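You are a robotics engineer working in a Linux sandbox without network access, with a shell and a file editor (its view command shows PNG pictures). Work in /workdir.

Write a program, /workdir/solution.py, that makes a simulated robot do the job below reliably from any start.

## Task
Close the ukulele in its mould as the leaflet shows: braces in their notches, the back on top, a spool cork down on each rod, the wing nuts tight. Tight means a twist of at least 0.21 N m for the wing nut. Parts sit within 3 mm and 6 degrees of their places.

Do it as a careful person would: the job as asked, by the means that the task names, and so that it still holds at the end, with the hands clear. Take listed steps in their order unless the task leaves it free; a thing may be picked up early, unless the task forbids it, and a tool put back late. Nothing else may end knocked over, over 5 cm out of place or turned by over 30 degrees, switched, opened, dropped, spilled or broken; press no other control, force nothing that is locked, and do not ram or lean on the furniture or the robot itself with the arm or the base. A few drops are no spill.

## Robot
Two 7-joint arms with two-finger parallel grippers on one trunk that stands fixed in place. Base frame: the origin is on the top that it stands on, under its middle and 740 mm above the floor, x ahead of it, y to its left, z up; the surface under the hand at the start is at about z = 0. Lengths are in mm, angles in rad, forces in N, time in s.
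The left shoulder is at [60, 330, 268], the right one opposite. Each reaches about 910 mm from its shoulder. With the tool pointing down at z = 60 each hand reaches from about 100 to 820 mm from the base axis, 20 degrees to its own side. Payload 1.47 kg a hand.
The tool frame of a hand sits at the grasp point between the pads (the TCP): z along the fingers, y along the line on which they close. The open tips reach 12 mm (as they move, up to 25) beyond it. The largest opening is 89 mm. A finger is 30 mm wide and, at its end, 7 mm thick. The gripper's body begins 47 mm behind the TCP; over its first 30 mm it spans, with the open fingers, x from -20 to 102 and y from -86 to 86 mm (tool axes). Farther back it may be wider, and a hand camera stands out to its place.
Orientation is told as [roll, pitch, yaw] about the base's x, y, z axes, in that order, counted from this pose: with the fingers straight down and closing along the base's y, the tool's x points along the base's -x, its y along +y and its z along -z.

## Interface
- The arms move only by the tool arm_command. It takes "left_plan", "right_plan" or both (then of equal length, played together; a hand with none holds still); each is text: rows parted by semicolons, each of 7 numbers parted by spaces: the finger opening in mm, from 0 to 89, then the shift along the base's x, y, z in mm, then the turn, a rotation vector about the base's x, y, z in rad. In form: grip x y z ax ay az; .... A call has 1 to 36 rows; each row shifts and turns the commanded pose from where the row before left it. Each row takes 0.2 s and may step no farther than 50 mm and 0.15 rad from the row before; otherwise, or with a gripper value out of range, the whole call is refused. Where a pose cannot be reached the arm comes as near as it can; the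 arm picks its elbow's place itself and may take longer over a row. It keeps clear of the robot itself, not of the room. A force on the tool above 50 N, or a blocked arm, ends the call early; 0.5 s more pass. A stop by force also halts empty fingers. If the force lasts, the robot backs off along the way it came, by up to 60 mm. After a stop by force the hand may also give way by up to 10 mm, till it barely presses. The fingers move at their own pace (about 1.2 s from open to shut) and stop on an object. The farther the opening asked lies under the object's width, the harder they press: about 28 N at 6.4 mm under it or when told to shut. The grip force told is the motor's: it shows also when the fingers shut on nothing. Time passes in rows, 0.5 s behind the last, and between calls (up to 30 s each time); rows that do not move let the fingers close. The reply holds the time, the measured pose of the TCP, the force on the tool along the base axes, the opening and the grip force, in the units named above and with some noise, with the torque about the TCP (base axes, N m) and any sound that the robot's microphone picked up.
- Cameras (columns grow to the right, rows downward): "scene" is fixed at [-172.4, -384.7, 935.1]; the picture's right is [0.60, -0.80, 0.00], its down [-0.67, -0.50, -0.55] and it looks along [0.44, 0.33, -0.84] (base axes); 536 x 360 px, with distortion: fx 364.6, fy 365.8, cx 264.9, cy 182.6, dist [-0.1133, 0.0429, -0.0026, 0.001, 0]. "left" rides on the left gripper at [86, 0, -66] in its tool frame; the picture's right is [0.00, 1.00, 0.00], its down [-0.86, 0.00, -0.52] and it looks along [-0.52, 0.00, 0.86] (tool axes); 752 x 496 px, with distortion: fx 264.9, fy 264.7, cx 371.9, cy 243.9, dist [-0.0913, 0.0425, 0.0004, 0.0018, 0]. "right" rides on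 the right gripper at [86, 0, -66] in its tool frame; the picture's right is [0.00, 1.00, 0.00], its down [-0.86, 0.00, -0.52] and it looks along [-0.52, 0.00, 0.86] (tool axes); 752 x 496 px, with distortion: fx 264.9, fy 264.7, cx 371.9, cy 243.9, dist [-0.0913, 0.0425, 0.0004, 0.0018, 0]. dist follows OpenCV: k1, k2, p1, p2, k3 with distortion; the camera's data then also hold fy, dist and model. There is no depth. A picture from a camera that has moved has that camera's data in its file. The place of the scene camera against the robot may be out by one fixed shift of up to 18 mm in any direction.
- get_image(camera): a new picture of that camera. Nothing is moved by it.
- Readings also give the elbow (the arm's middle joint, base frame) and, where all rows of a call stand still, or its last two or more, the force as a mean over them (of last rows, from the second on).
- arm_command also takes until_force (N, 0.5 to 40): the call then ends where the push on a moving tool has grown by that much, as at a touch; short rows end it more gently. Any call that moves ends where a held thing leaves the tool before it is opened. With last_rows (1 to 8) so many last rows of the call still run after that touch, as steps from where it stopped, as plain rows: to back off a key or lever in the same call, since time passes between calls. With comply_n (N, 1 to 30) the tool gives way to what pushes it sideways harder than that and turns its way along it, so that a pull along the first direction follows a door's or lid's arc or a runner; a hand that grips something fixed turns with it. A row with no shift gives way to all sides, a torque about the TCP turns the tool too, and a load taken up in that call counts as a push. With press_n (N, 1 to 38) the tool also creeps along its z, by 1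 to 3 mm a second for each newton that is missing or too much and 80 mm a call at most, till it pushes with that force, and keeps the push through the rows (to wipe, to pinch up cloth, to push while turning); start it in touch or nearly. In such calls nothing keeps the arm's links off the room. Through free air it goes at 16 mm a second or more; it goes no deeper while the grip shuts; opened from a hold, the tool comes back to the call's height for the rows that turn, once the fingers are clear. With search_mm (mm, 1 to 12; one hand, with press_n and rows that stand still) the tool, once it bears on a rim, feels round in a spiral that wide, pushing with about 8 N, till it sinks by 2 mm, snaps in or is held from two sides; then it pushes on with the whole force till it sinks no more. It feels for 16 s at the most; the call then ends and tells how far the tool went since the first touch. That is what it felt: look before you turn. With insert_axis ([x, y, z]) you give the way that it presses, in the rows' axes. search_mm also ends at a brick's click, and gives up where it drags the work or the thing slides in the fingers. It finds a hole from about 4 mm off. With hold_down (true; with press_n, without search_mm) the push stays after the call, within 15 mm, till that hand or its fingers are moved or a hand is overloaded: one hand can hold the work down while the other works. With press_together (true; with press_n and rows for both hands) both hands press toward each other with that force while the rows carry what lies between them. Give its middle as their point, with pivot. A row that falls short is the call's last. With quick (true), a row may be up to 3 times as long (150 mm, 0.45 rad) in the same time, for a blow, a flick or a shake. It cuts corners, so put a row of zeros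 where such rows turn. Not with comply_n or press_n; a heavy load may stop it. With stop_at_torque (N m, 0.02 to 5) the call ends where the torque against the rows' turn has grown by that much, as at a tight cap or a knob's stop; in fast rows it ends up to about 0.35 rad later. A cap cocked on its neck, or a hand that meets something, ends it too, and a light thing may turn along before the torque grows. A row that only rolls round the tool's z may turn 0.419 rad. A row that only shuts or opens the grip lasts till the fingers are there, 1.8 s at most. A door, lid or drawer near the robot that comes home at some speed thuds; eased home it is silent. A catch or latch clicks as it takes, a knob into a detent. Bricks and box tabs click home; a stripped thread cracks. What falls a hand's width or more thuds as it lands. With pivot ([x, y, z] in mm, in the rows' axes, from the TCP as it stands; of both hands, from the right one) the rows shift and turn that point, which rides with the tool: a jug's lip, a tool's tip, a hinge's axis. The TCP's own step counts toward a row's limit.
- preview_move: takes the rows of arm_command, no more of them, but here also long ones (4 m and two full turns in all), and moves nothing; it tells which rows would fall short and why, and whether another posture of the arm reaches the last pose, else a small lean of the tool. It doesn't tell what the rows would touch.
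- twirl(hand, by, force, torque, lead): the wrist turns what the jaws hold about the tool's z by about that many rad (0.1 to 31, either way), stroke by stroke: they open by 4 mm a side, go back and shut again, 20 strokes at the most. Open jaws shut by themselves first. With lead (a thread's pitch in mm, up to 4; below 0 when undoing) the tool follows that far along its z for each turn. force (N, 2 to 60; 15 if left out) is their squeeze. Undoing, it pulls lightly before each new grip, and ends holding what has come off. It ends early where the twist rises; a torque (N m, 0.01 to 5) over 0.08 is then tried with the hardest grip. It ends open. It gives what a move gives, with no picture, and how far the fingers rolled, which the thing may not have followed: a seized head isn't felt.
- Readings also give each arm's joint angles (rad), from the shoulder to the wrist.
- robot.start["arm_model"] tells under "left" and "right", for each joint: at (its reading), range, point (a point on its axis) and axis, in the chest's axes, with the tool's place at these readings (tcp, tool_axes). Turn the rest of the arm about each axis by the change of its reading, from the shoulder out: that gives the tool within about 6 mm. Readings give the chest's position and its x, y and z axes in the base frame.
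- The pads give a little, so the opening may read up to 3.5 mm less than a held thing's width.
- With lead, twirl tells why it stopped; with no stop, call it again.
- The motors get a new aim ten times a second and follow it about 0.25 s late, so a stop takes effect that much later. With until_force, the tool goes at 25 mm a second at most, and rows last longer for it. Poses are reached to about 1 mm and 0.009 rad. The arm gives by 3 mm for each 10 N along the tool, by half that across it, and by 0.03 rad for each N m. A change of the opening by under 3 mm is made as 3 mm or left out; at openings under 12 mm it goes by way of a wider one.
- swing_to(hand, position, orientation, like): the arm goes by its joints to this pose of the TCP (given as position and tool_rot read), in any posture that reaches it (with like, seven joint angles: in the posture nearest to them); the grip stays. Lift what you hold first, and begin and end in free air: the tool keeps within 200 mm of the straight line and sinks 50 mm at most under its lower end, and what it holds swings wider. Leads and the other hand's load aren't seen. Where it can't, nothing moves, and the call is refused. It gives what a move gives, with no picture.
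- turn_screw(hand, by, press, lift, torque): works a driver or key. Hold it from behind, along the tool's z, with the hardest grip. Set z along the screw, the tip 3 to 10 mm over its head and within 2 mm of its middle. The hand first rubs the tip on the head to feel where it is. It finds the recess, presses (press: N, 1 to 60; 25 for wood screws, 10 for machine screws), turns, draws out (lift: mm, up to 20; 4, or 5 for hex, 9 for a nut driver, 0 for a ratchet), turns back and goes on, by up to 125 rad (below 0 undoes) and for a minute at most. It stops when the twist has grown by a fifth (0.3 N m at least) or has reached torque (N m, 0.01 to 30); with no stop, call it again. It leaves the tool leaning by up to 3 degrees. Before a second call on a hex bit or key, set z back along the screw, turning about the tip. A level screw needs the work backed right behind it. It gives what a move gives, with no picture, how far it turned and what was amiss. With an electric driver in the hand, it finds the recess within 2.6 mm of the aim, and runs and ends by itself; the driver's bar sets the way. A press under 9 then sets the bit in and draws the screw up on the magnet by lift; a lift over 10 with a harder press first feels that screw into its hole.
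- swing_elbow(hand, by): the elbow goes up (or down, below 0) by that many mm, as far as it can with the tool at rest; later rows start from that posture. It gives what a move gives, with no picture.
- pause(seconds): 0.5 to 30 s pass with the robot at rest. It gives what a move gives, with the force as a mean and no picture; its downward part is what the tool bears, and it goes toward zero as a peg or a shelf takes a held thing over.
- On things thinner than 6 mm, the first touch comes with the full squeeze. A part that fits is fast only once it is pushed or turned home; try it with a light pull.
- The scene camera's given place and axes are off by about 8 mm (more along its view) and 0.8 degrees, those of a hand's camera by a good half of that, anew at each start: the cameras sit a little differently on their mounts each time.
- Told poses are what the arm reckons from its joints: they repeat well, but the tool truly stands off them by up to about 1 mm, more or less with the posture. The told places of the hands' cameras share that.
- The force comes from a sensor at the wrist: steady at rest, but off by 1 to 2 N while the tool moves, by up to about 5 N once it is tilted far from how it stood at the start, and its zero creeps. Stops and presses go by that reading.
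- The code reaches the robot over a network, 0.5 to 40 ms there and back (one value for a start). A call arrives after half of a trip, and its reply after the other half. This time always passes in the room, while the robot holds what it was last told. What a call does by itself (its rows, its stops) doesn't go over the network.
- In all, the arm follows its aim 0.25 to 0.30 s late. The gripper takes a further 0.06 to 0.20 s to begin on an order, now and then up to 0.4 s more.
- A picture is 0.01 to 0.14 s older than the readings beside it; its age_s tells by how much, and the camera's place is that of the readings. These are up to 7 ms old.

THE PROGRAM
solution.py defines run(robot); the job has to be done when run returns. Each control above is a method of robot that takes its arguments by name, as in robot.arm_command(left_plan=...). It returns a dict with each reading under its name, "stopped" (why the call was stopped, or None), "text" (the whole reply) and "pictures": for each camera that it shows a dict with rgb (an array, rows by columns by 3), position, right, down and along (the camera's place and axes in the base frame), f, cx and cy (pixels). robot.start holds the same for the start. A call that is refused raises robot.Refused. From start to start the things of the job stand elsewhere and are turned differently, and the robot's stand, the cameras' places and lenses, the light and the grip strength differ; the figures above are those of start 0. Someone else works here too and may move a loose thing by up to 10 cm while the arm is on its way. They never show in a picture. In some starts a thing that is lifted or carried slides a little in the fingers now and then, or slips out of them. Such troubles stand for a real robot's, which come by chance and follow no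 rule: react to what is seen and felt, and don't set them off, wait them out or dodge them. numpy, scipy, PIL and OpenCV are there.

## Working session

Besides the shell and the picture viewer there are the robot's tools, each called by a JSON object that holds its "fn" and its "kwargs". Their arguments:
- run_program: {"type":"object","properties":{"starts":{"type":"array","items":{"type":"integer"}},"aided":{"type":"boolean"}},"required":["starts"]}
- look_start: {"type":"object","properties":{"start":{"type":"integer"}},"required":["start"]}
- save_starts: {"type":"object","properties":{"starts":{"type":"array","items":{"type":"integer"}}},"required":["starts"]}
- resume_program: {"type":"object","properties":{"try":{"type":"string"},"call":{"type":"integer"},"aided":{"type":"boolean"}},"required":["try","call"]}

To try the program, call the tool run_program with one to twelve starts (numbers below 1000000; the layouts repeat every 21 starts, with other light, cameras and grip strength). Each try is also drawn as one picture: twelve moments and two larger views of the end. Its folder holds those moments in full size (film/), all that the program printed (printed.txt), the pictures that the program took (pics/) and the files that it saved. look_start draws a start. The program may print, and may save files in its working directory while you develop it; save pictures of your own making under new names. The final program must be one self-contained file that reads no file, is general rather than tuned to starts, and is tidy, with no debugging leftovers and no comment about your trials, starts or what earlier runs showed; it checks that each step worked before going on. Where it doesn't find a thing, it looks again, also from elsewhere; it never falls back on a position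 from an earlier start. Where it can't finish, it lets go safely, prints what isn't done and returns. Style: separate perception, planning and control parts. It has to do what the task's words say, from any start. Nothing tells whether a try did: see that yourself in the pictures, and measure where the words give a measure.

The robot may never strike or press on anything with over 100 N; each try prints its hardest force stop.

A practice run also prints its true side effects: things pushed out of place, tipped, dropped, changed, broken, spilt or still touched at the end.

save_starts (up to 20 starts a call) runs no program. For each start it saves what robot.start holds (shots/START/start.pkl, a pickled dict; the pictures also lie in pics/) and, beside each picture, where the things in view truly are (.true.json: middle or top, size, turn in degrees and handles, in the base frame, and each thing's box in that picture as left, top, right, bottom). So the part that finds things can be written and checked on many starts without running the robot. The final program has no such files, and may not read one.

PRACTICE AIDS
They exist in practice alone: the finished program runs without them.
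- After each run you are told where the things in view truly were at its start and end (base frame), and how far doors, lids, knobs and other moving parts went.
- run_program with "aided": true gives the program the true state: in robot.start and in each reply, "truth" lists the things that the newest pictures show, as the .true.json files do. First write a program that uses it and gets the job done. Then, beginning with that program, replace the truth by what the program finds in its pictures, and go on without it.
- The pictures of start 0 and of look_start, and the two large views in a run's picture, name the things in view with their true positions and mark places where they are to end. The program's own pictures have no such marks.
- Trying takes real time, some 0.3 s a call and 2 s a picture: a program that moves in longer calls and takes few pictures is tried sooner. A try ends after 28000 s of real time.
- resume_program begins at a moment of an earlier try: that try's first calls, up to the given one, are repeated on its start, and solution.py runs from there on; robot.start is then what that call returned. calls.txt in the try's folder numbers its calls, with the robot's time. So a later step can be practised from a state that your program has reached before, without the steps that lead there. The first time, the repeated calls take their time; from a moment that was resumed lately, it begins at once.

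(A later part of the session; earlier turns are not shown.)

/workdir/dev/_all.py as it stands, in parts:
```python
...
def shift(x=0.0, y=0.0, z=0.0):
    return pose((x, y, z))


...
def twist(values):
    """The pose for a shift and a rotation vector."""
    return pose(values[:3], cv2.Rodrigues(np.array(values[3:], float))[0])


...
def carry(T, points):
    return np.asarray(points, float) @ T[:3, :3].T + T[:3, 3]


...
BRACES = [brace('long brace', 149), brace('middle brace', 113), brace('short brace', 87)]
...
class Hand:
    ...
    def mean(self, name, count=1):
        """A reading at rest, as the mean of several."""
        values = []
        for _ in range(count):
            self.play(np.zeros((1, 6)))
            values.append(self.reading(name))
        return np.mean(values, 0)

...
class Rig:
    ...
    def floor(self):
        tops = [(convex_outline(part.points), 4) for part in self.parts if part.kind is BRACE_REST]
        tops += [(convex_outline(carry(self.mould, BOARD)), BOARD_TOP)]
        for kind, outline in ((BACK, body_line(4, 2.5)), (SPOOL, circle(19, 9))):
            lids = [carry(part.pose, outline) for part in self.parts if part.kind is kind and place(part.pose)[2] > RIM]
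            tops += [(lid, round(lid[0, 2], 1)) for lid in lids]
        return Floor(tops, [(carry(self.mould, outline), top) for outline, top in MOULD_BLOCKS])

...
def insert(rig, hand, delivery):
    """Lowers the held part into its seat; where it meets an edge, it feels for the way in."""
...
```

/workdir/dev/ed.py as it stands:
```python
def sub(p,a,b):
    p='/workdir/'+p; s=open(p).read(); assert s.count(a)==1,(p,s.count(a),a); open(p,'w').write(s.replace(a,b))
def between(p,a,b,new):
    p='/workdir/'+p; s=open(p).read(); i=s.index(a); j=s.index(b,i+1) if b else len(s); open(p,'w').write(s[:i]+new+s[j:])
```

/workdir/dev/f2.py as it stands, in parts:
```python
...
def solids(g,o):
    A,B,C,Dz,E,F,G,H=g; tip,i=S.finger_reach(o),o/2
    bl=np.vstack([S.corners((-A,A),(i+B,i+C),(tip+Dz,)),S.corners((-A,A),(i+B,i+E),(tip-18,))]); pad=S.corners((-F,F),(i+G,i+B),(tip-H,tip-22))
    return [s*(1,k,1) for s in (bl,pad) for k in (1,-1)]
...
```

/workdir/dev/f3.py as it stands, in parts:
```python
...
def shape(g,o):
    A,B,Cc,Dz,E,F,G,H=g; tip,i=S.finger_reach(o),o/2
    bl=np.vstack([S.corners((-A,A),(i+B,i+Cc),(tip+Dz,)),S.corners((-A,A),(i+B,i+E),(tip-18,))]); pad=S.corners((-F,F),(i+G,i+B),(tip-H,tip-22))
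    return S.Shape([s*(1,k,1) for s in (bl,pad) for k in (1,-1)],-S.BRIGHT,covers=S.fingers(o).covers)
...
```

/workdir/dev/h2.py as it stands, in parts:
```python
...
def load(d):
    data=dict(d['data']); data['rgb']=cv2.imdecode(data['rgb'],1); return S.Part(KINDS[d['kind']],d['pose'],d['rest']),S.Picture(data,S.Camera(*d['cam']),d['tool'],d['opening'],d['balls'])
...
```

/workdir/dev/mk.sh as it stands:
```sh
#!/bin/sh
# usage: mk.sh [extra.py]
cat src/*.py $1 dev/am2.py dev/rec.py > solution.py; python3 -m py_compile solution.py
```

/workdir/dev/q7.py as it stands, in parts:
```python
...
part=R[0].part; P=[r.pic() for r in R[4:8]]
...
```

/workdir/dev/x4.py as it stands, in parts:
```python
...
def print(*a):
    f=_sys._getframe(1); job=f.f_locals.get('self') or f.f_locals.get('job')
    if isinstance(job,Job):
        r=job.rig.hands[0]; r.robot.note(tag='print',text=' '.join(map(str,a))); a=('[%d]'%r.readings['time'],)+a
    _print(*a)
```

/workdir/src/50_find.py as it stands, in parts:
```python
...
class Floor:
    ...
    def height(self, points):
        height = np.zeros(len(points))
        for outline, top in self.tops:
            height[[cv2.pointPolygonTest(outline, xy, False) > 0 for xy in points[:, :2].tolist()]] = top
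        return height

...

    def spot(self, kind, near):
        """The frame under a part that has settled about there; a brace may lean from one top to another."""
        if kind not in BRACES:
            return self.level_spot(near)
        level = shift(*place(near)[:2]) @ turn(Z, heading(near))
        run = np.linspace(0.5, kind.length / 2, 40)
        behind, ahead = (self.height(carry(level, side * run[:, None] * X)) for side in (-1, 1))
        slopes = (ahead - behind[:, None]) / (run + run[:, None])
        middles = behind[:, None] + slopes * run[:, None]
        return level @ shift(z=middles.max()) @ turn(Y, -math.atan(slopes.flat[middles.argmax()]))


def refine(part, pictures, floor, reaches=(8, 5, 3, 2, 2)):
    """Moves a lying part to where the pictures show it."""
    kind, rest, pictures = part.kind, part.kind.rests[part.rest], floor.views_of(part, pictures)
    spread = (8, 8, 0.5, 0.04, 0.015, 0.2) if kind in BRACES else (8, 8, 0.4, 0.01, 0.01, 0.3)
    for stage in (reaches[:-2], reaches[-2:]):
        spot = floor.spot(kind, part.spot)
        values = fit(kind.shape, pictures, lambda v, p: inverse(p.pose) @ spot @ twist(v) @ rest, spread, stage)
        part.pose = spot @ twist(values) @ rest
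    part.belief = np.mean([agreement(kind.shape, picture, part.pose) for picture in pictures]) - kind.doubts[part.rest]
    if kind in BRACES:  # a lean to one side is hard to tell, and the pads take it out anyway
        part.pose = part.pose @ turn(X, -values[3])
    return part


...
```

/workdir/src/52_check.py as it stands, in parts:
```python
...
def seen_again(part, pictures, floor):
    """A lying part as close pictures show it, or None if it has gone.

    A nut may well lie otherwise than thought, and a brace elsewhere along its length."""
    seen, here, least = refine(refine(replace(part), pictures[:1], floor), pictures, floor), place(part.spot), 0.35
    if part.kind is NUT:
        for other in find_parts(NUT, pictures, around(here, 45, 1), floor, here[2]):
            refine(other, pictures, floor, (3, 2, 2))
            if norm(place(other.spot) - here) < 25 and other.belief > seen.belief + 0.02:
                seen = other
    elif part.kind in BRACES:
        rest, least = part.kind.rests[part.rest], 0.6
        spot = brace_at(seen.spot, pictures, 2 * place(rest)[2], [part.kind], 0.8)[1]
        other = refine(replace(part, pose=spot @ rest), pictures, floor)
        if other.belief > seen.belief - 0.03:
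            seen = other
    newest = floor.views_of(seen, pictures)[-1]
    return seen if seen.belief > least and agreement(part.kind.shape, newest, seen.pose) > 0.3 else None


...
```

View /workdir/v/see.png

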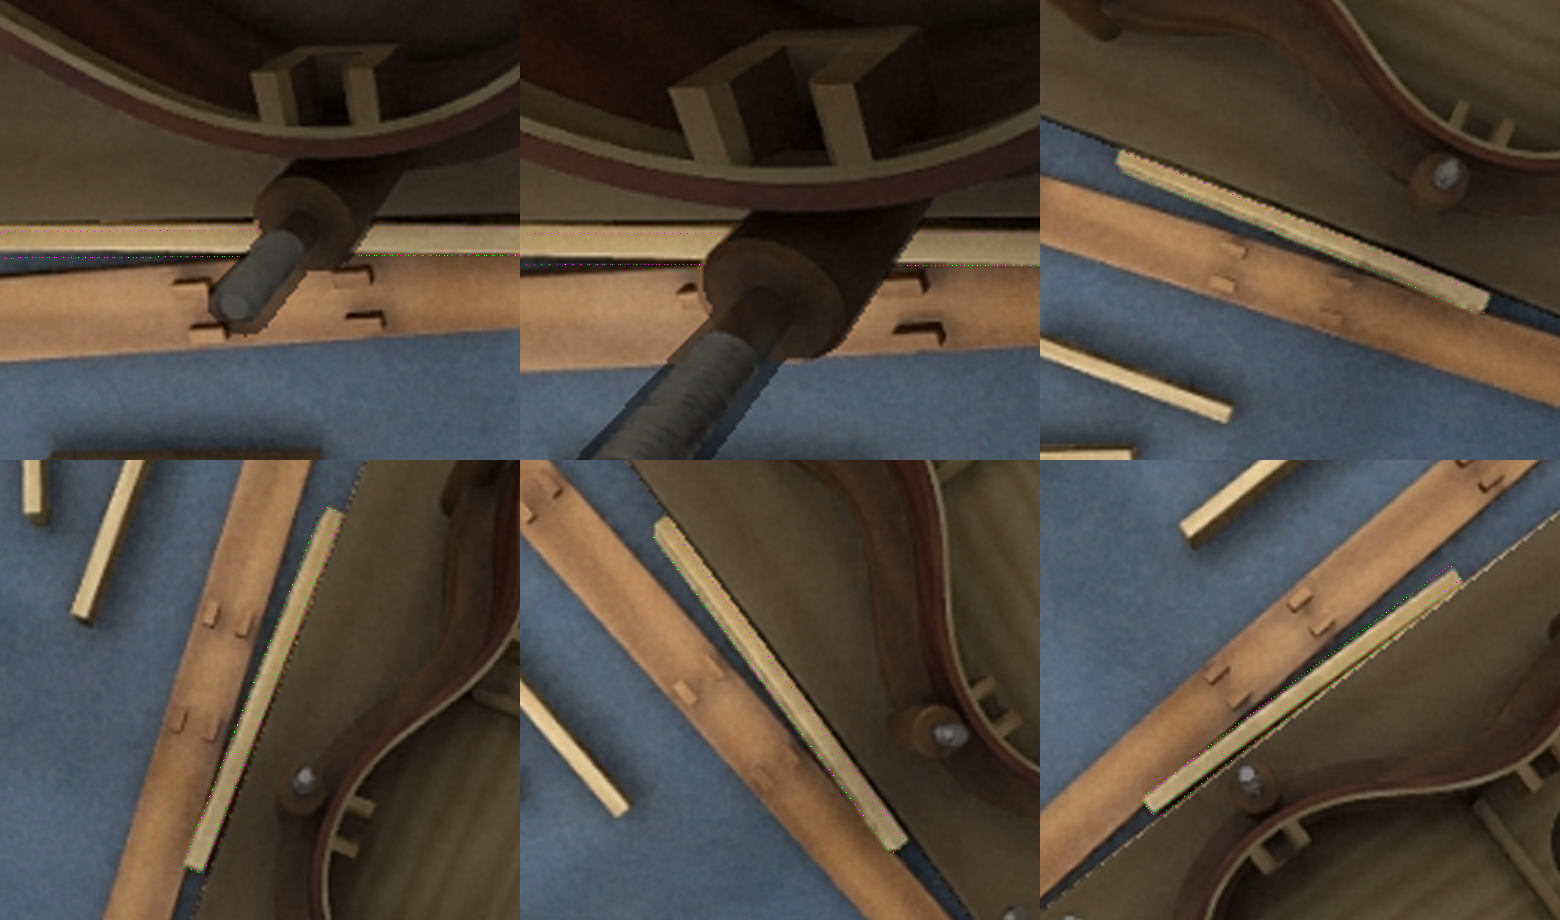

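```bash
cd /workdir; export OMP_NUM_THREADS=1 OPENBLAS_NUM_THREADS=1
python3 - <<'E'
import sys; sys.path.insert(0,'dev')
from ed import *
sub('src/50_find.py',"    def spot(self, kind, near):",'''    def beside_tops(self, part):
        """A brace's pose, shifted to a side as far as it takes for it not to run into a higher top."""
        for aside in sorted(np.arange(-12, 13) / 2, key=abs):
            T = shift(*aside * part.spot[:3, 1]) @ part.pose
            points = carry(T, 0.92 * part.kind.shape.solids[0])
            if (self.height(points) < points[:, 2] + 9).all():
                return T
        return part.pose

    def spot(self, kind, near):''')
sub('src/50_find.py',"""        part.pose = spot @ twist(values) @ rest
    part.belief""","""        part.pose = spot @ twist(values) @ rest
    if kind in BRACES:
        part.pose = floor.beside_tops(part)
    part.belief""")
sub('src/52_check.py',"""        rest, least = part.kind.rests[part.rest], 0.6
""","""        rest, least = part.kind.rests[part.rest], 0.6
        seen = max(seen, refine(replace(part), pictures, floor, (3, 3, 2, 2)), key=lambda finding: finding.belief)
""")
E
sh dev/mk.sh dev/x4.py; python3 dev/q7.py
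cat > dev/q9.py <<'E'
import pickle,numpy as np,cv2
F=pickle.load(open('v/faces.pkl','rb')); ax=np.arange(-20,20.1,.5); X,Y=np.meshgrid(ax,ax,indexing='ij'); R=np.hypot(X,Y); A=np.arctan2(Y,X)
def feats(c,seen,eye):
    g=c[...,1]; face=(R>7)&(R<16.5)&seen
    if face.sum()<.6*((R>7)&(R<16.5)).sum() or not seen[R<7].all(): return [np.nan]*6
    B=np.stack([X*0+1,X,Y],-1); co=np.linalg.lstsq(B[face],g[face],rcond=None)[0]; d=(g-B@co)
    sm=cv2.GaussianBlur(d*face,(0,0),2)/np.maximum(cv2.GaussianBlur(face*1.,(0,0),2),1e-3)
    prof=[np.mean(d[(R>=r)&(R<r+.6)]) for r in (2.4,3.0,4.0,4.6)]
    col=c[face].mean(0)
    return [sm[face].std(),prof[2],prof[3],col[1]-(col[0]+col[2])/2,col[0]-col[2],(col[0]-col[1])/(col[0]-col[2])]
np.set_printoptions(precision=3,suppress=True,linewidth=200)
for k in (0,1):
    V=np.array([feats(*f[3][k]) for f in F]); c=np.array([f[2] for f in F])
    for i,n in enumerate('grain r4 r4.6 green warm ratio'.split()):
        print(k,n,'wood',np.nanpercentile(V[~c,i],(0,1,10,50,90,99,100)),'cork',np.nanpercentile(V[c,i],(0,10,50,90,100)))
    print(np.isnan(V[:,0]).sum())
E
python3 dev/q9.py
```

```text
r0 b0.34 [237.8  24.5   6. ] y89.8 [0.25, 0.29]
  other r0 b0.85 [240.8  24.3   7.2] y89.6 [0.69, 0.66]
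  -> r0 b0.85 [240.8  24.3   7.2] y89.6
r0 b0.32 [237.7  24.    8.8] y90.0 [0.39, 0.25]
  other r0 b0.32 [237.7  24.    8.8] y90.0 [0.39, 0.24]
  -> r0 b0.66 [240.4  24.4   6.6] y89.5
2 ['r0 b0.62 [240.1  24.3   6.2] y89.7']
    r0 b0.64 [240.1  24.2   6.3] y89.6 [0.42, 0.71]
    r1 b0.18 [238.6  25.5   3.7] y89.4 [0.18, 0.24]
3 ['r0 b0.72 [240.1  24.2   6.5] y89.7']
    r0 b0.62 [240.   24.2   6.4] y89.6 [0.54, 0.8, 0.57]
    r1 b0.16 [239.   25.3   3.9] y89.3 [0.17, 0.25, 0.23]
4 ['r0 b0.72 [239.6  24.4   6.6] y89.7']
    r0 b0.68 [239.3  24.1   6.3] y89.6 [0.49, 0.7, 0.56, 0.87]
    r1 b0.18 [239.   25.5   3.8] y89.2 [0.18, 0.24, 0.24, 0.24]
0 grain wood [0.046 0.046 0.051 0.057 0.062 0.068 0.073] cork [0.01  0.011 0.014 0.017 0.019]
0 r4 wood [-0.25  -0.159 -0.128 -0.08  -0.036 -0.019 -0.014] cork [-0.428 -0.414 -0.363 -0.299 -0.219]
0 r4.6 wood [-0.113 -0.063 -0.044 -0.008  0.025  0.046  0.066] cork [-0.222 -0.188 -0.155 -0.13  -0.115]
0 green wood [-0.012 -0.008  0.006  0.023  0.037  0.042  0.043] cork [0.028 0.029 0.033 0.043 0.046]
0 warm wood [0.837 0.856 0.902 0.976 1.009 1.022 1.033] cork [0.928 0.933 0.943 0.952 0.955]
0 ratio wood [0.455 0.458 0.463 0.476 0.494 0.51  0.514] cork [0.451 0.455 0.465 0.469 0.47 ]
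4
1 grain wood [0.04  0.043 0.05  0.059 0.067 0.072 0.082] cork [0.014 0.016 0.024 0.04  0.051]
1 r4 wood [-0.435 -0.298 -0.169 -0.077 -0.037 -0.006  0.016] cork [-0.676 -0.565 -0.445 -0.316 -0.222]
1 r4.6 wood [-0.261 -0.185 -0.062 -0.015  0.021  0.046  0.059] cork [-0.435 -0.285 -0.192 -0.145 -0.084]
1 green wood [-0.022 -0.012  0.002  0.024  0.037  0.043  0.043] cork [0.028 0.029 0.033 0.038 0.04 ]
1 warm wood [0.781 0.82  0.874 0.967 1.008 1.021 1.033] cork [0.92  0.924 0.937 0.948 0.95 ]
1 ratio wood [0.456 0.457 0.463 0.476 0.498 0.514 0.528] cork [0.457 0.459 0.464 0.469 0.47 ]
20
```

```bash
cd /workdir; wc -l src/*.py; cat src/52_check.py; cat dev/q9.py; cat dev/x13.py
```

```text
   132 src/10_head.py
   130 src/20_robot.py
   157 src/30_things.py
    17 src/35_grid.py
   211 src/40_picture.py
   250 src/50_find.py
    61 src/52_check.py
   111 src/55_bench.py
   137 src/60_space.py
    45 src/62_views.py
   165 src/64_grasps.py
   330 src/66_moves.py
   156 src/70_hand.py
   266 src/75_rig.py
   307 src/77_handling.py
   149 src/80_job.py
  2624 total
# ======================================================================================
# Perception: closer looks
# ======================================================================================

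def shows_enough(picture, part):
    return picture.shows(picture.project(part.points)).mean() > 0.3


def seen_again(part, pictures, floor):
    """A lying part as close pictures show it, or None if it has gone.

    A nut may well lie otherwise than thought, and a brace elsewhere along its length."""
    seen, here, least = refine(refine(replace(part), pictures[:1], floor), pictures, floor), place(part.spot), 0.35
    if part.kind is NUT:
        for other in find_parts(NUT, pictures, around(here, 45, 1), floor, here[2]):
            refine(other, pictures, floor, (3, 2, 2))
            if norm(place(other.spot) - here) < 25 and other.belief > seen.belief + 0.02:
                seen = other
    elif part.kind in BRACES:
        rest, least = part.kind.rests[part.rest], 0.6
        seen = max(seen, refine(replace(part), pictures, floor, (3, 3, 2, 2)), key=lambda finding: finding.belief)
        spot = brace_at(seen.spot, pictures, 2 * place(rest)[2], [part.kind], 0.8)[1]
        other = refine(replace(part, pose=spot @ rest), pictures, floor)
        if other.belief > seen.belief - 0.03:
            seen = other
    newest = floor.views_of(seen, pictures)[-1]
    return seen if seen.belief > least and agreement(part.kind.shape, newest, seen.pose) > 0.3 else None


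def in_fingers(held, picture):
    """The held part as a picture shows it. It may have slid or swivelled between the pads, but seldom by much."""
    pads = shift(z=finger_reach(picture.opening) - 5)
    from_tool = inverse(picture.camera.mount)

    def slid(start, v):
        return pads @ twist((v[0], v[1], v[2], 0, v[3], 0)) @ inverse(pads) @ start

    def found_from(x, swivel):
        start = slid(held.pose, (x, 0, 0, swivel))
        T = slid(start, fit(held.kind.shape, [picture], lambda v, p: from_tool @ slid(start, v),
                            (2, 0.2, 0.5, 0.012), (10, 7, 5, 3, 3)))
        doubt = 0.25 if swivel else norm(place(T) - place(held.pose)) / (30 if held.kind in BRACES else 100)
        return replace(held, pose=T, belief=agreement(held.kind.shape, picture, picture.pose @ from_tool @ T) - doubt)

    starts = [(x, 0) for x in (0, -3, 3, -7, 7)] + [(0, swivel) for swivel in (-0.3, -0.2, 0.2, 0.3) if held.kind in BRACES]
    return max(itertools.starmap(found_from, starts), key=lambda part: part.belief)


def in_seat(part, picture):
    """Whether a picture bears out that a part sits about where it was put. A notch that is left empty shows dark."""
    values = fit(part.kind.shape, [picture], lambda v, p: inverse(p.pose) @ part.pose @ twist(v),
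                 (0.7, 0.7, 0.5, 0.003, 0.003, 0.01), (4, 3, 2))
    T = part.pose @ twist(values)
    if part.kind not in BRACES:
        return agreement(part.kind.shape, picture, T) > 0.5
    top = np.linspace(-X, X, 60) * (part.kind.length / 2 - 4) + 6.5 * Z
    pixels = picture.project(carry(T, top))
    light = picture.colours(pixels)[:, 1]
    return picture.shows(pixels).all() and light.min() > np.median(light) - 0.6 and agreement(part.kind.shape, picture, T) > 0.3


import pickle,numpy as np,cv2
F=pickle.load(open('v/faces.pkl','rb')); ax=np.arange(-20,20.1,.5); X,Y=np.meshgrid(ax,ax,indexing='ij'); R=np.hypot(X,Y); A=np.arctan2(Y,X)
def feats(c,seen,eye):
    g=c[...,1]; face=(R>7)&(R<16.5)&seen
    if face.sum()<.6*((R>7)&(R<16.5)).sum() or not seen[R<7].all(): return [np.nan]*6
    B=np.stack([X*0+1,X,Y],-1); co=np.linalg.lstsq(B[face],g[face],rcond=None)[0]; d=(g-B@co)
    sm=cv2.GaussianBlur(d*face,(0,0),2)/np.maximum(cv2.GaussianBlur(face*1.,(0,0),2),1e-3)
    prof=[np.mean(d[(R>=r)&(R<r+.6)]) for r in (2.4,3.0,4.0,4.6)]
    col=c[face].mean(0)
    return [sm[face].std(),prof[2],prof[3],col[1]-(col[0]+col[2])/2,col[0]-col[2],(col[0]-col[1])/(col[0]-col[2])]
np.set_printoptions(precision=3,suppress=True,linewidth=200)
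for k in (0,1):
    V=np.array([feats(*f[3][k]) for f in F]); c=np.array([f[2] for f in F])
    for i,n in enumerate('grain r4 r4.6 green warm ratio'.split()):
        print(k,n,'wood',np.nanpercentile(V[~c,i],(0,1,10,50,90,99,100)),'cork',np.nanpercentile(V[c,i],(0,10,50,90,100)))
    print(np.isnan(V[:,0]).sum())
# ---- development hooks ----
import sys as _sys, zlib as _zl
_KINDS={k.name:k for k in BRACES+[BACK,SPOOL,NUT,BRACE_REST]}
def _pt(p): return p and (p.kind.name,p.pose.copy(),p.rest,float(p.belief))
def _snap(job):
    rig=job.rig; r=rig.hands[0].robot
    return dict(call=sum(l[0] not in('note','start') for l in r.log)+r.__dict__.get('base',0),mould=rig.mould,maps=_zl.compress(_pk.dumps((rig.bench.carved,rig.bench.mat_views>0))),parts=[_pt(p) for p in rig.parts],
      seats=[[(s.part and rig.parts.index(s.part),s.done) for s in step] for step in job.steps],start=r.__dict__.get('first',r.log[0][2]),surveys=rig.surveys,
      hands={h.name:(h.camera.mount,h.camera.mat_colour,h.camera.frame,h.grip,h.told_aim,0) for h in rig.hands},readings={k:v for k,v in rig.hands[0].readings.items() if k not in('pictures','truth')})
def _restore(robot,s):
    robot.start=dict(s['start']); robot.first=s['start']; robot.base=s['call']; job=Job(robot); rig=job.rig
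    rig.hands[0].readings.update(s['readings']); rig.mould=s['mould']; rig.surveys=s['surveys']
    c,m=_pk.loads(_zl.decompress(s['maps'])); rig.bench.carved,rig.bench.mat_views=c,m.astype(np.uint8)
    rig.parts=[Part(_KINDS[k],T,r,b) for k,T,r,b in s['parts']]
    for step,ii in zip(job.steps,s['seats']):
        for seat,(i,seat.done) in zip(step,ii): seat.part=None if i is None else rig.parts[i]
    for h in rig.hands: c=h.camera; c.mount,c.mat_colour,c.frame,h.grip,h.told_aim,_=s['hands'][h.name]
    rig.update_space(); return job
_look=Rig.look
def _look2(self,hand):
    f=_sys._getframe(1); f=f.f_back if f.f_code.co_name=='look_at_held' else f; L=f.f_locals
    hand.robot.note(tag=f.f_code.co_name,held=_pt(hand.held),part=_pt(L.get('part')) if isinstance(L.get('part'),Part) else None,goal=L.get('goal'),pose=hand.pose)
    return _look(self,hand)
Rig.look=_look2
_adv=Job.advance
def _adv2(self,seats):
    self.rig.hands[0].robot.note(tag='snap',snap=_snap(self)); return _adv(self,seats)
Job.advance=_adv2
_come_down=come_down
def come_down(rig,hand,move):
    d=move.delivery; what='%s%d %s %s c%.1f %s'%(move.part.kind.name,move.part.rest,place(move.part.pose)[:2].round().astype(int),hand.name[0],move.cost,'seat' if d.seat else 'pass' if d.passed else move.grasp.use)
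    hand.robot.note(tag='move',what=what,grasp=move.grasp.tool,reach=move.reach.pose,to=d.reach.pose); return _come_down(rig,hand,move)
_print=print
def print(*a):
    f=_sys._getframe(1); job=f.f_locals.get('self') or f.f_locals.get('job')
    if isinstance(job,Job):
        r=job.rig.hands[0]; r.robot.note(tag='print',text=' '.join(map(str,a))); a=('[%d]'%r.readings['time'],)+a
    _print(*a)

_work=Job.work
def _work2(self):
    rig=self.rig; m=place(rig.mould); long=[p for p in rig.parts if p.kind is BRACES[0]][0]
    steps=[self.steps[0][:1]] if abs(place(long.pose)[0]-m[0]+120)<6 else []
    sp=sorted((p for p in rig.parts if p.kind is SPOOL),key=lambda p:-self.planner([]).crampedness(place(p.spot)[None]+(0,45,0))[0])
    self.keep=sp[-3:]
    for p in self.keep: p.pose=p.spot@SPOOL.rests[2]; p.rest=2
    self.skip=sp[:-3]; self.steps=steps+[self.steps[2][:3]]; _work(self)
Job.work=_work2
_loose=Job.loose_parts
Job.loose_parts=lambda self,seats:[p for p in _loose(self,seats) if p not in self.skip]
Job.next_move=lambda self,seats:self.planner(seats).best_move(self.loose_parts(seats))
Job.PATIENCE=14
```

```bash
cd /workdir; cat src/77_handling.py
```

```text
# ======================================================================================
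# Control: taking parts and putting them down
# ======================================================================================

def close_on(hand, part, grasp):
    """Shuts the fingers on a part; they centre it and square it to the pads."""
    planned = inverse(grasp.tool)
    x, _, z = place(inverse(hand.pose) @ part.pose) - place(planned)
    hand.set_grip(0)
    least, most = max(grasp.width - 2.5, 1.5), grasp.width + 2
    if part.kind is NUT and part.rest != UPRIGHT:  # it may turn as the fingers shut
        least, most = 10 if grasp.use == 'stand' else 1.5, 36
    if not least < hand.opening < most:
        hand.set_grip(max(grasp.opening, round(hand.opening + 6)))
        raise Trouble(f'the fingers missed the {part.kind.name}')
    hand.held, hand.grasp = Part(part.kind, shift(x, 0, z) @ planned, part.rest), grasp


def let_go(hand):
    hand.held = None
    hand.set_grip(max(hand.grasp.opening, round(hand.opening + 9)))


def look_at_held(rig, hand):
    """Learns from a picture how the part sits in the fingers, which hide a nut; tells whether it shows about as grasped."""
    if hand.held.kind is NUT:
        return False
    seen = in_fingers(hand.held, rig.look(hand))
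    if seen.belief > 0.55:
        hand.held = seen
    return seen.belief > 0.3 and is_like(seen.pose, inverse(hand.grasp.tool), 20, 0.15)


def clear_of_feet(rig, hand, target):
    """A pose beside an arm's foot is shifted along the pads, as far as the robot needs to let the tool get there."""
    away = min((place(target)[:2] - other.arm.points[0, :2] for other in rig.hands), key=norm)
    along = unit(target[:3, 0] * (1, 1, 0)) * np.sign(target[:2, 0] @ away)
    tries = [shift(*far * along) @ target for far in (0, 3, 6, 9) if norm(away) < 200]
    return next((T for T in tries if not hand.is_kept_from(shift(*-0.5 * along) @ T)), target)


def come_down(rig, hand, move):
    """Lowers the tool to a part, after a look from above and one from close by; tells whether it got there.

    It stays up if the part has gone, or if that lies so differently that the move is better planned anew."""
    def spot():
        return rig.floor.level_spot(part.spot) if grasp is PUSH else part.spot

    part, grasp, reach = move.part, move.grasp, move.reach
    on_spot, rest = inverse(spot()) @ reach.pose, part.rest
    hand.set_grip(grasp.opening)
    rig.go(hand, reach.joints, reach.approach)
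    pictures = [rig.look(hand)]
    hand.move_to(hand.over(reach.pose, 42))
    if not rig.sight(part, pictures + [rig.look(hand)]):
        return False
    target = spot() @ on_spot
    leeway = (12, 0.35) if part.examined else (1, 0.03) if grasp is PUSH else (4, 0.15)
    suits = is_like(target, reach.pose, *leeway) and (part.examined or part.rest == rest)
    part.examined = not suits
    step, force = (2.5, 3) if grasp.sink else (5, 4)
    if suits and hand.feel_down(clear_of_feet(rig, hand, target), 24, grasp.sink, step, force) > 4:
        raise Trouble(f'something is in the way at the {part.kind.name}')
    return suits


def pick(rig, hand, move):
    """Takes a part and lifts it; tells whether it lay as planned."""
    part, grasp = move.part, move.grasp
    if not come_down(rig, hand, move):
        return False
    if hand.touched:
        hand.withdraw((0.3 + (finger_reach(grasp.opening) - finger_reach(grasp.width)) * hand.pose[2, 2]) * Z)
    close_on(hand, part, grasp)
    rig.remove(part)
    hand.withdraw(move.reach.approach)
    if not look_at_held(rig, hand) and part.kind in BRACES and move.delivery.seat:
        raise Trouble(f'the {part.kind.name} does not sit in the fingers as planned')
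    return True


def push(rig, hand, move):
    """Pushes a part along with the shut fingers; the next look shows how far it came."""
    part = move.part
    if not come_down(rig, hand, move):
        return
    if hand.touched:
        raise Trouble(f'something is in the way behind the {part.kind.name}')
    way, before = place(move.delivery.reach.pose) - place(move.reach.pose), hand.pose
    legs = 1 + int(norm(way) / 100)
    stopped = any(hand.glide(shift(*way / legs) @ hand.aim, step=3, until_force=6) for _ in range(legs))
    pushed = max(norm(place(hand.pose) - place(before)) - PUSH_GAP, 0)
    part.pose = rig.floor.spot(part.kind, shift(*pushed * unit(way)) @ part.spot) @ part.kind.rests[part.rest]
    part.examined = False
    rig.update_space()
    hand.withdraw(-2 * unit(way))
    hand.withdraw(move.delivery.reach.approach)
    if stopped:
        raise Trouble(f'the {part.kind.name} does not slide on')


def tool_for(hand, goal, height):
    """The tool's pose that has the held part so far above its goal."""
    return shift(z=height) @ goal @ inverse(hand.held.pose)


def lay(rig, hand, delivery):
    """Puts the held part down on the bench."""
    reach = delivery.reach
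    rig.go(hand, reach.joints, reach.approach)
    hand.move_to(shift(z=30) @ reach.pose)
    hand.feel_down(reach.pose, 12, 6, step=2.5, force=2.5)
    let_go(hand)
    rig.add(replace(delivery.laid))
    hand.withdraw(reach.approach)


def pass_on(rig, hand, delivery):
    """Holds a part out to the other hand, which takes it."""
    move, other = delivery.passed, rig.other(hand)
    other.set_grip(move.grasp.opening)
    rig.go(hand, delivery.reach.joints)
    look_at_held(rig, hand)
    hand.move_to(tool_for(hand, move.part.pose, 0))
    if not rig.swing(other, move.reach.joints):
        raise Trouble(f'no way for the {other.name} arm')
    hand.check_hold()
    offered = replace(hand.held, pose=hand.pose @ hand.held.pose, rest=move.part.rest)
    target = offered.pose @ move.grasp.tool
    try:
        if other.glide(target @ shift(z=-30), target, step=5, until_force=5):
            raise Trouble('the hands are in the way of each other')
        close_on(other, offered, move.grasp)
    except Trouble:
        other.glide(target @ shift(z=-80))
        raise
    let_go(hand)
    hand.withdraw(-80 * hand.aim[:3, 2])


def come_over_seat(rig, hand, delivery):
    """Brings the held part over its seat; gives the pose that it is to have there."""
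    reach, seat = delivery.reach, delivery.seat
    goal = reach.pose @ inverse(hand.grasp.tool)
    rig.go(hand, reach.joints, reach.approach)
    hand.move_to(tool_for(hand, goal, seat.entry + 25))
    look_at_held(rig, hand)
    return goal


def lower_onto(hand, goal, entry, force):
    """Lowers the held part toward its goal until it touches; gives how far above the goal that is."""
    return hand.feel_down(tool_for(hand, goal, 0), entry + 3, 5, step=2.5, force=force)


def asides_for(kind):
    """The small shifts to try in turn when a part meets an edge. The pads leave a brace unsure along its length."""
    if kind in BRACES:
        return np.array([(0, 0, 0), (0.9, 0, 0), (-0.9, 0, 0), (1.8, 0, 0), (-1.8, 0, 0), (0, 0.8, 0), (0, -0.8, 0),
                         (2.7, 0, 0), (-2.7, 0, 0)])
    return np.vstack([np.zeros(3), circle(1.2, count=3 if kind is SPOOL else 6)])


def insert(rig, hand, delivery):
    """Lowers the held part into its seat; where it meets an edge, it feels for the way in."""
    seat, goal = delivery.seat, come_over_seat(rig, hand, delivery)
    for aside in asides_for(seat.kind):
        aim = goal @ shift(*aside)
        high = lower_onto(hand, aim, seat.entry, 3.5)
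        if not hand.touched:
            raise Trouble(f'the {seat.kind.name} meets nothing at its place')
        if seat.kind is SPOOL and abs(high - seat.entry) < 6:
            hand.play(np.zeros((3, 6)), press_n=9, search_mm=5, insert_axis=[0, 0, -1])
            high = place(hand.pose @ hand.held.pose)[2] - place(goal)[2]
        elif 1.5 < high < seat.entry - 6:
            high = hand.feel_down(tool_for(hand, aim, 0), high, 8, step=1.5, force=7)
            if not hand.touched:
                raise Trouble(f'the {seat.kind.name} gives way in the fingers')
        if (-6 if seat.kind is SPOOL else -2.5) < high < 2.5:  # the search can push a spool up between the pads
            break
        hand.move_to(tool_for(hand, aim, max(seat.entry, high) + 4))
    else:
        raise Trouble(f'the {seat.kind.name} does not go into its place')
    let_go(hand)
    part = Part(seat.kind, goal)
    rig.add(part)
    hand.withdraw(delivery.reach.approach)
    if seat.kind is not SPOOL and not shows_in_seat(rig, hand, part):
        rig.lose(part)
        raise Trouble(f'the {seat.kind.name} has not stayed in its place')
    seat.part, seat.done = part, True


def shows_in_seat(rig, hand, part):
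    """Checks a part that was felt to go home, from where the hand is and if need be from other sides."""
    if in_seat(part, rig.look(hand)):
        return True
    views = (rig.view([hand], place(part.pose), place(part.pose) + (0, aside, 190), aside / 30) for aside in (-45, 45))
    return any(view is not None and in_seat(part, view) for view in views)


# ======================================================================================
# Control: the wing nuts
# ======================================================================================

THREAD_PITCH = 1.0
NUT_TRAVEL = 6.0  # from the rod's tip down to the spool
TIGHT = 0.44  # N m, well over the least twist that counts
NUT_STIFFNESS = 0.9  # N m for each rad that a nut turns after it has met its spool


def screw_rows(angle):
    """Rows that turn the tool clockwise, as seen from above, and follow the thread."""
    count = 1 + int(abs(angle) / 0.4)
    return np.tile((0, 0, -THREAD_PITCH * angle / (2 * math.pi), 0, 0, -angle), (count, 1)) / count


def thread_holds(hand):
    """Pulls lightly at a nut: the hand does not rise if the thread has taken it."""
    start, height = hand.aim, place(hand.pose)[2]
    hand.glide(shift(z=height + 3 - place(start)[2]) @ start)
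    risen = place(hand.pose)[2] - height
    hand.glide(shift(z=height - place(start)[2]) @ start)
    return risen < 1.2


def start_nut(rig, hand, delivery):
    """Sets the held nut on its rod and gives it half a turn, till the thread holds it."""
    goal = come_over_seat(rig, hand, delivery)
    for aside in (0, 1.5, -1.5):
        aim = goal @ shift(aside)
        high = lower_onto(hand, aim, 0, 3)
        if not -3 < high < 6:
            break
        hand.play(np.vstack([(0, 0, -0.8, 0, 0, 0), screw_rows(math.pi)]))
        if thread_holds(hand):
            hand.held = None
            delivery.seat.part = Part(NUT, shift(z=-NUT_TRAVEL) @ goal)
            rig.add(delivery.seat.part)
            return
        hand.withdraw(6 * Z)
        hand.play(screw_rows(-math.pi))
    raise Trouble('the wing nut does not take on its thread')


def tighten(hand, room, zero):
    """Turns a gripped nut on in small steps, by so many rad at most; tells whether it is tight."""
    while True:
        felt = hand.reading('ft_torque')[2] - zero
        if felt > TIGHT - 0.08:
            felt = hand.mean('ft_torque', 4)[2] - zero
        if felt > TIGHT or room < 0.03:
            return felt > TIGHT
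        angle = min(room, np.clip((TIGHT + 0.02 - felt) / NUT_STIFFNESS, 0.04, 0.2))
        hand.play(screw_rows(angle))
        room -= angle


def run_down(hand, start):
    """Turns a started nut down by its hub, half a turn at a time from the tool's pose start on, till it is tight.

    Tells whether there is a nut on the rod."""
    def turned():
        return NUT_ROLL / 2 - wrap(heading(hand.aim) - heading(start) + NUT_ROLL / 2)

    for _ in range(18):
        hand.set_grip(BY_THE_HUB.opening)
        back = np.r_[place(start) - place(hand.aim), 0, 0, min(turned(), math.pi)]
        hand.play(np.tile(back / 9, (9, 1)))
        zero = hand.reading('ft_torque')[2]
        hand.set_grip(0)
        if 4 < hand.opening < 8:
            return False
        if not 10 < hand.opening < 35:
            raise Trouble('the fingers missed the hub of the wing nut')
        before = hand.pose
        while turned() < math.pi - 0.02 and hand.play(screw_rows(math.pi - turned()), stop_at_torque=0.12):
            if tighten(hand, min(1.0, NUT_ROLL - turned()), zero):
                return True
        if hand.pose[:3, 0] @ before[:3, 0] < -0.98:  # the nut's axis lies midway between the ends of a half turn
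            start = shift(*((place(before) + place(hand.pose)) / 2 - place(start))[:2] / 2) @ start
    raise Trouble('the wing nut does not get tight')


def screw_on(rig, hand, delivery):
    """Screws the held nut onto its rod, or goes on with one that is there."""
    seat, reach = delivery.seat, delivery.reach
    start = pose(place(rig.mould @ seat.pose @ shift(z=-NUT_TRAVEL) @ BY_THE_HUB.tool), reach.pose[:3, :3])
    if hand.held:
        start_nut(rig, hand, delivery)
    else:
        hand.set_grip(BY_THE_HUB.opening)
        rig.go(hand, reach.joints, reach.approach)
        hand.move_to(shift(z=35) @ start)
        if hand.feel_down(start, 20, 0, step=4, force=4) > 2:
            raise Trouble('something is in the way at the rod')
    seat.done = run_down(hand, start)
    if seat.done:
        seat.part.pose = hand.pose @ inverse(BY_THE_HUB.tool)
        rig.update_space()
    else:
        rig.lose(seat.part)
        seat.part = None
    hand.set_grip(BY_THE_HUB.opening)
    hand.withdraw(reach.approach)
```

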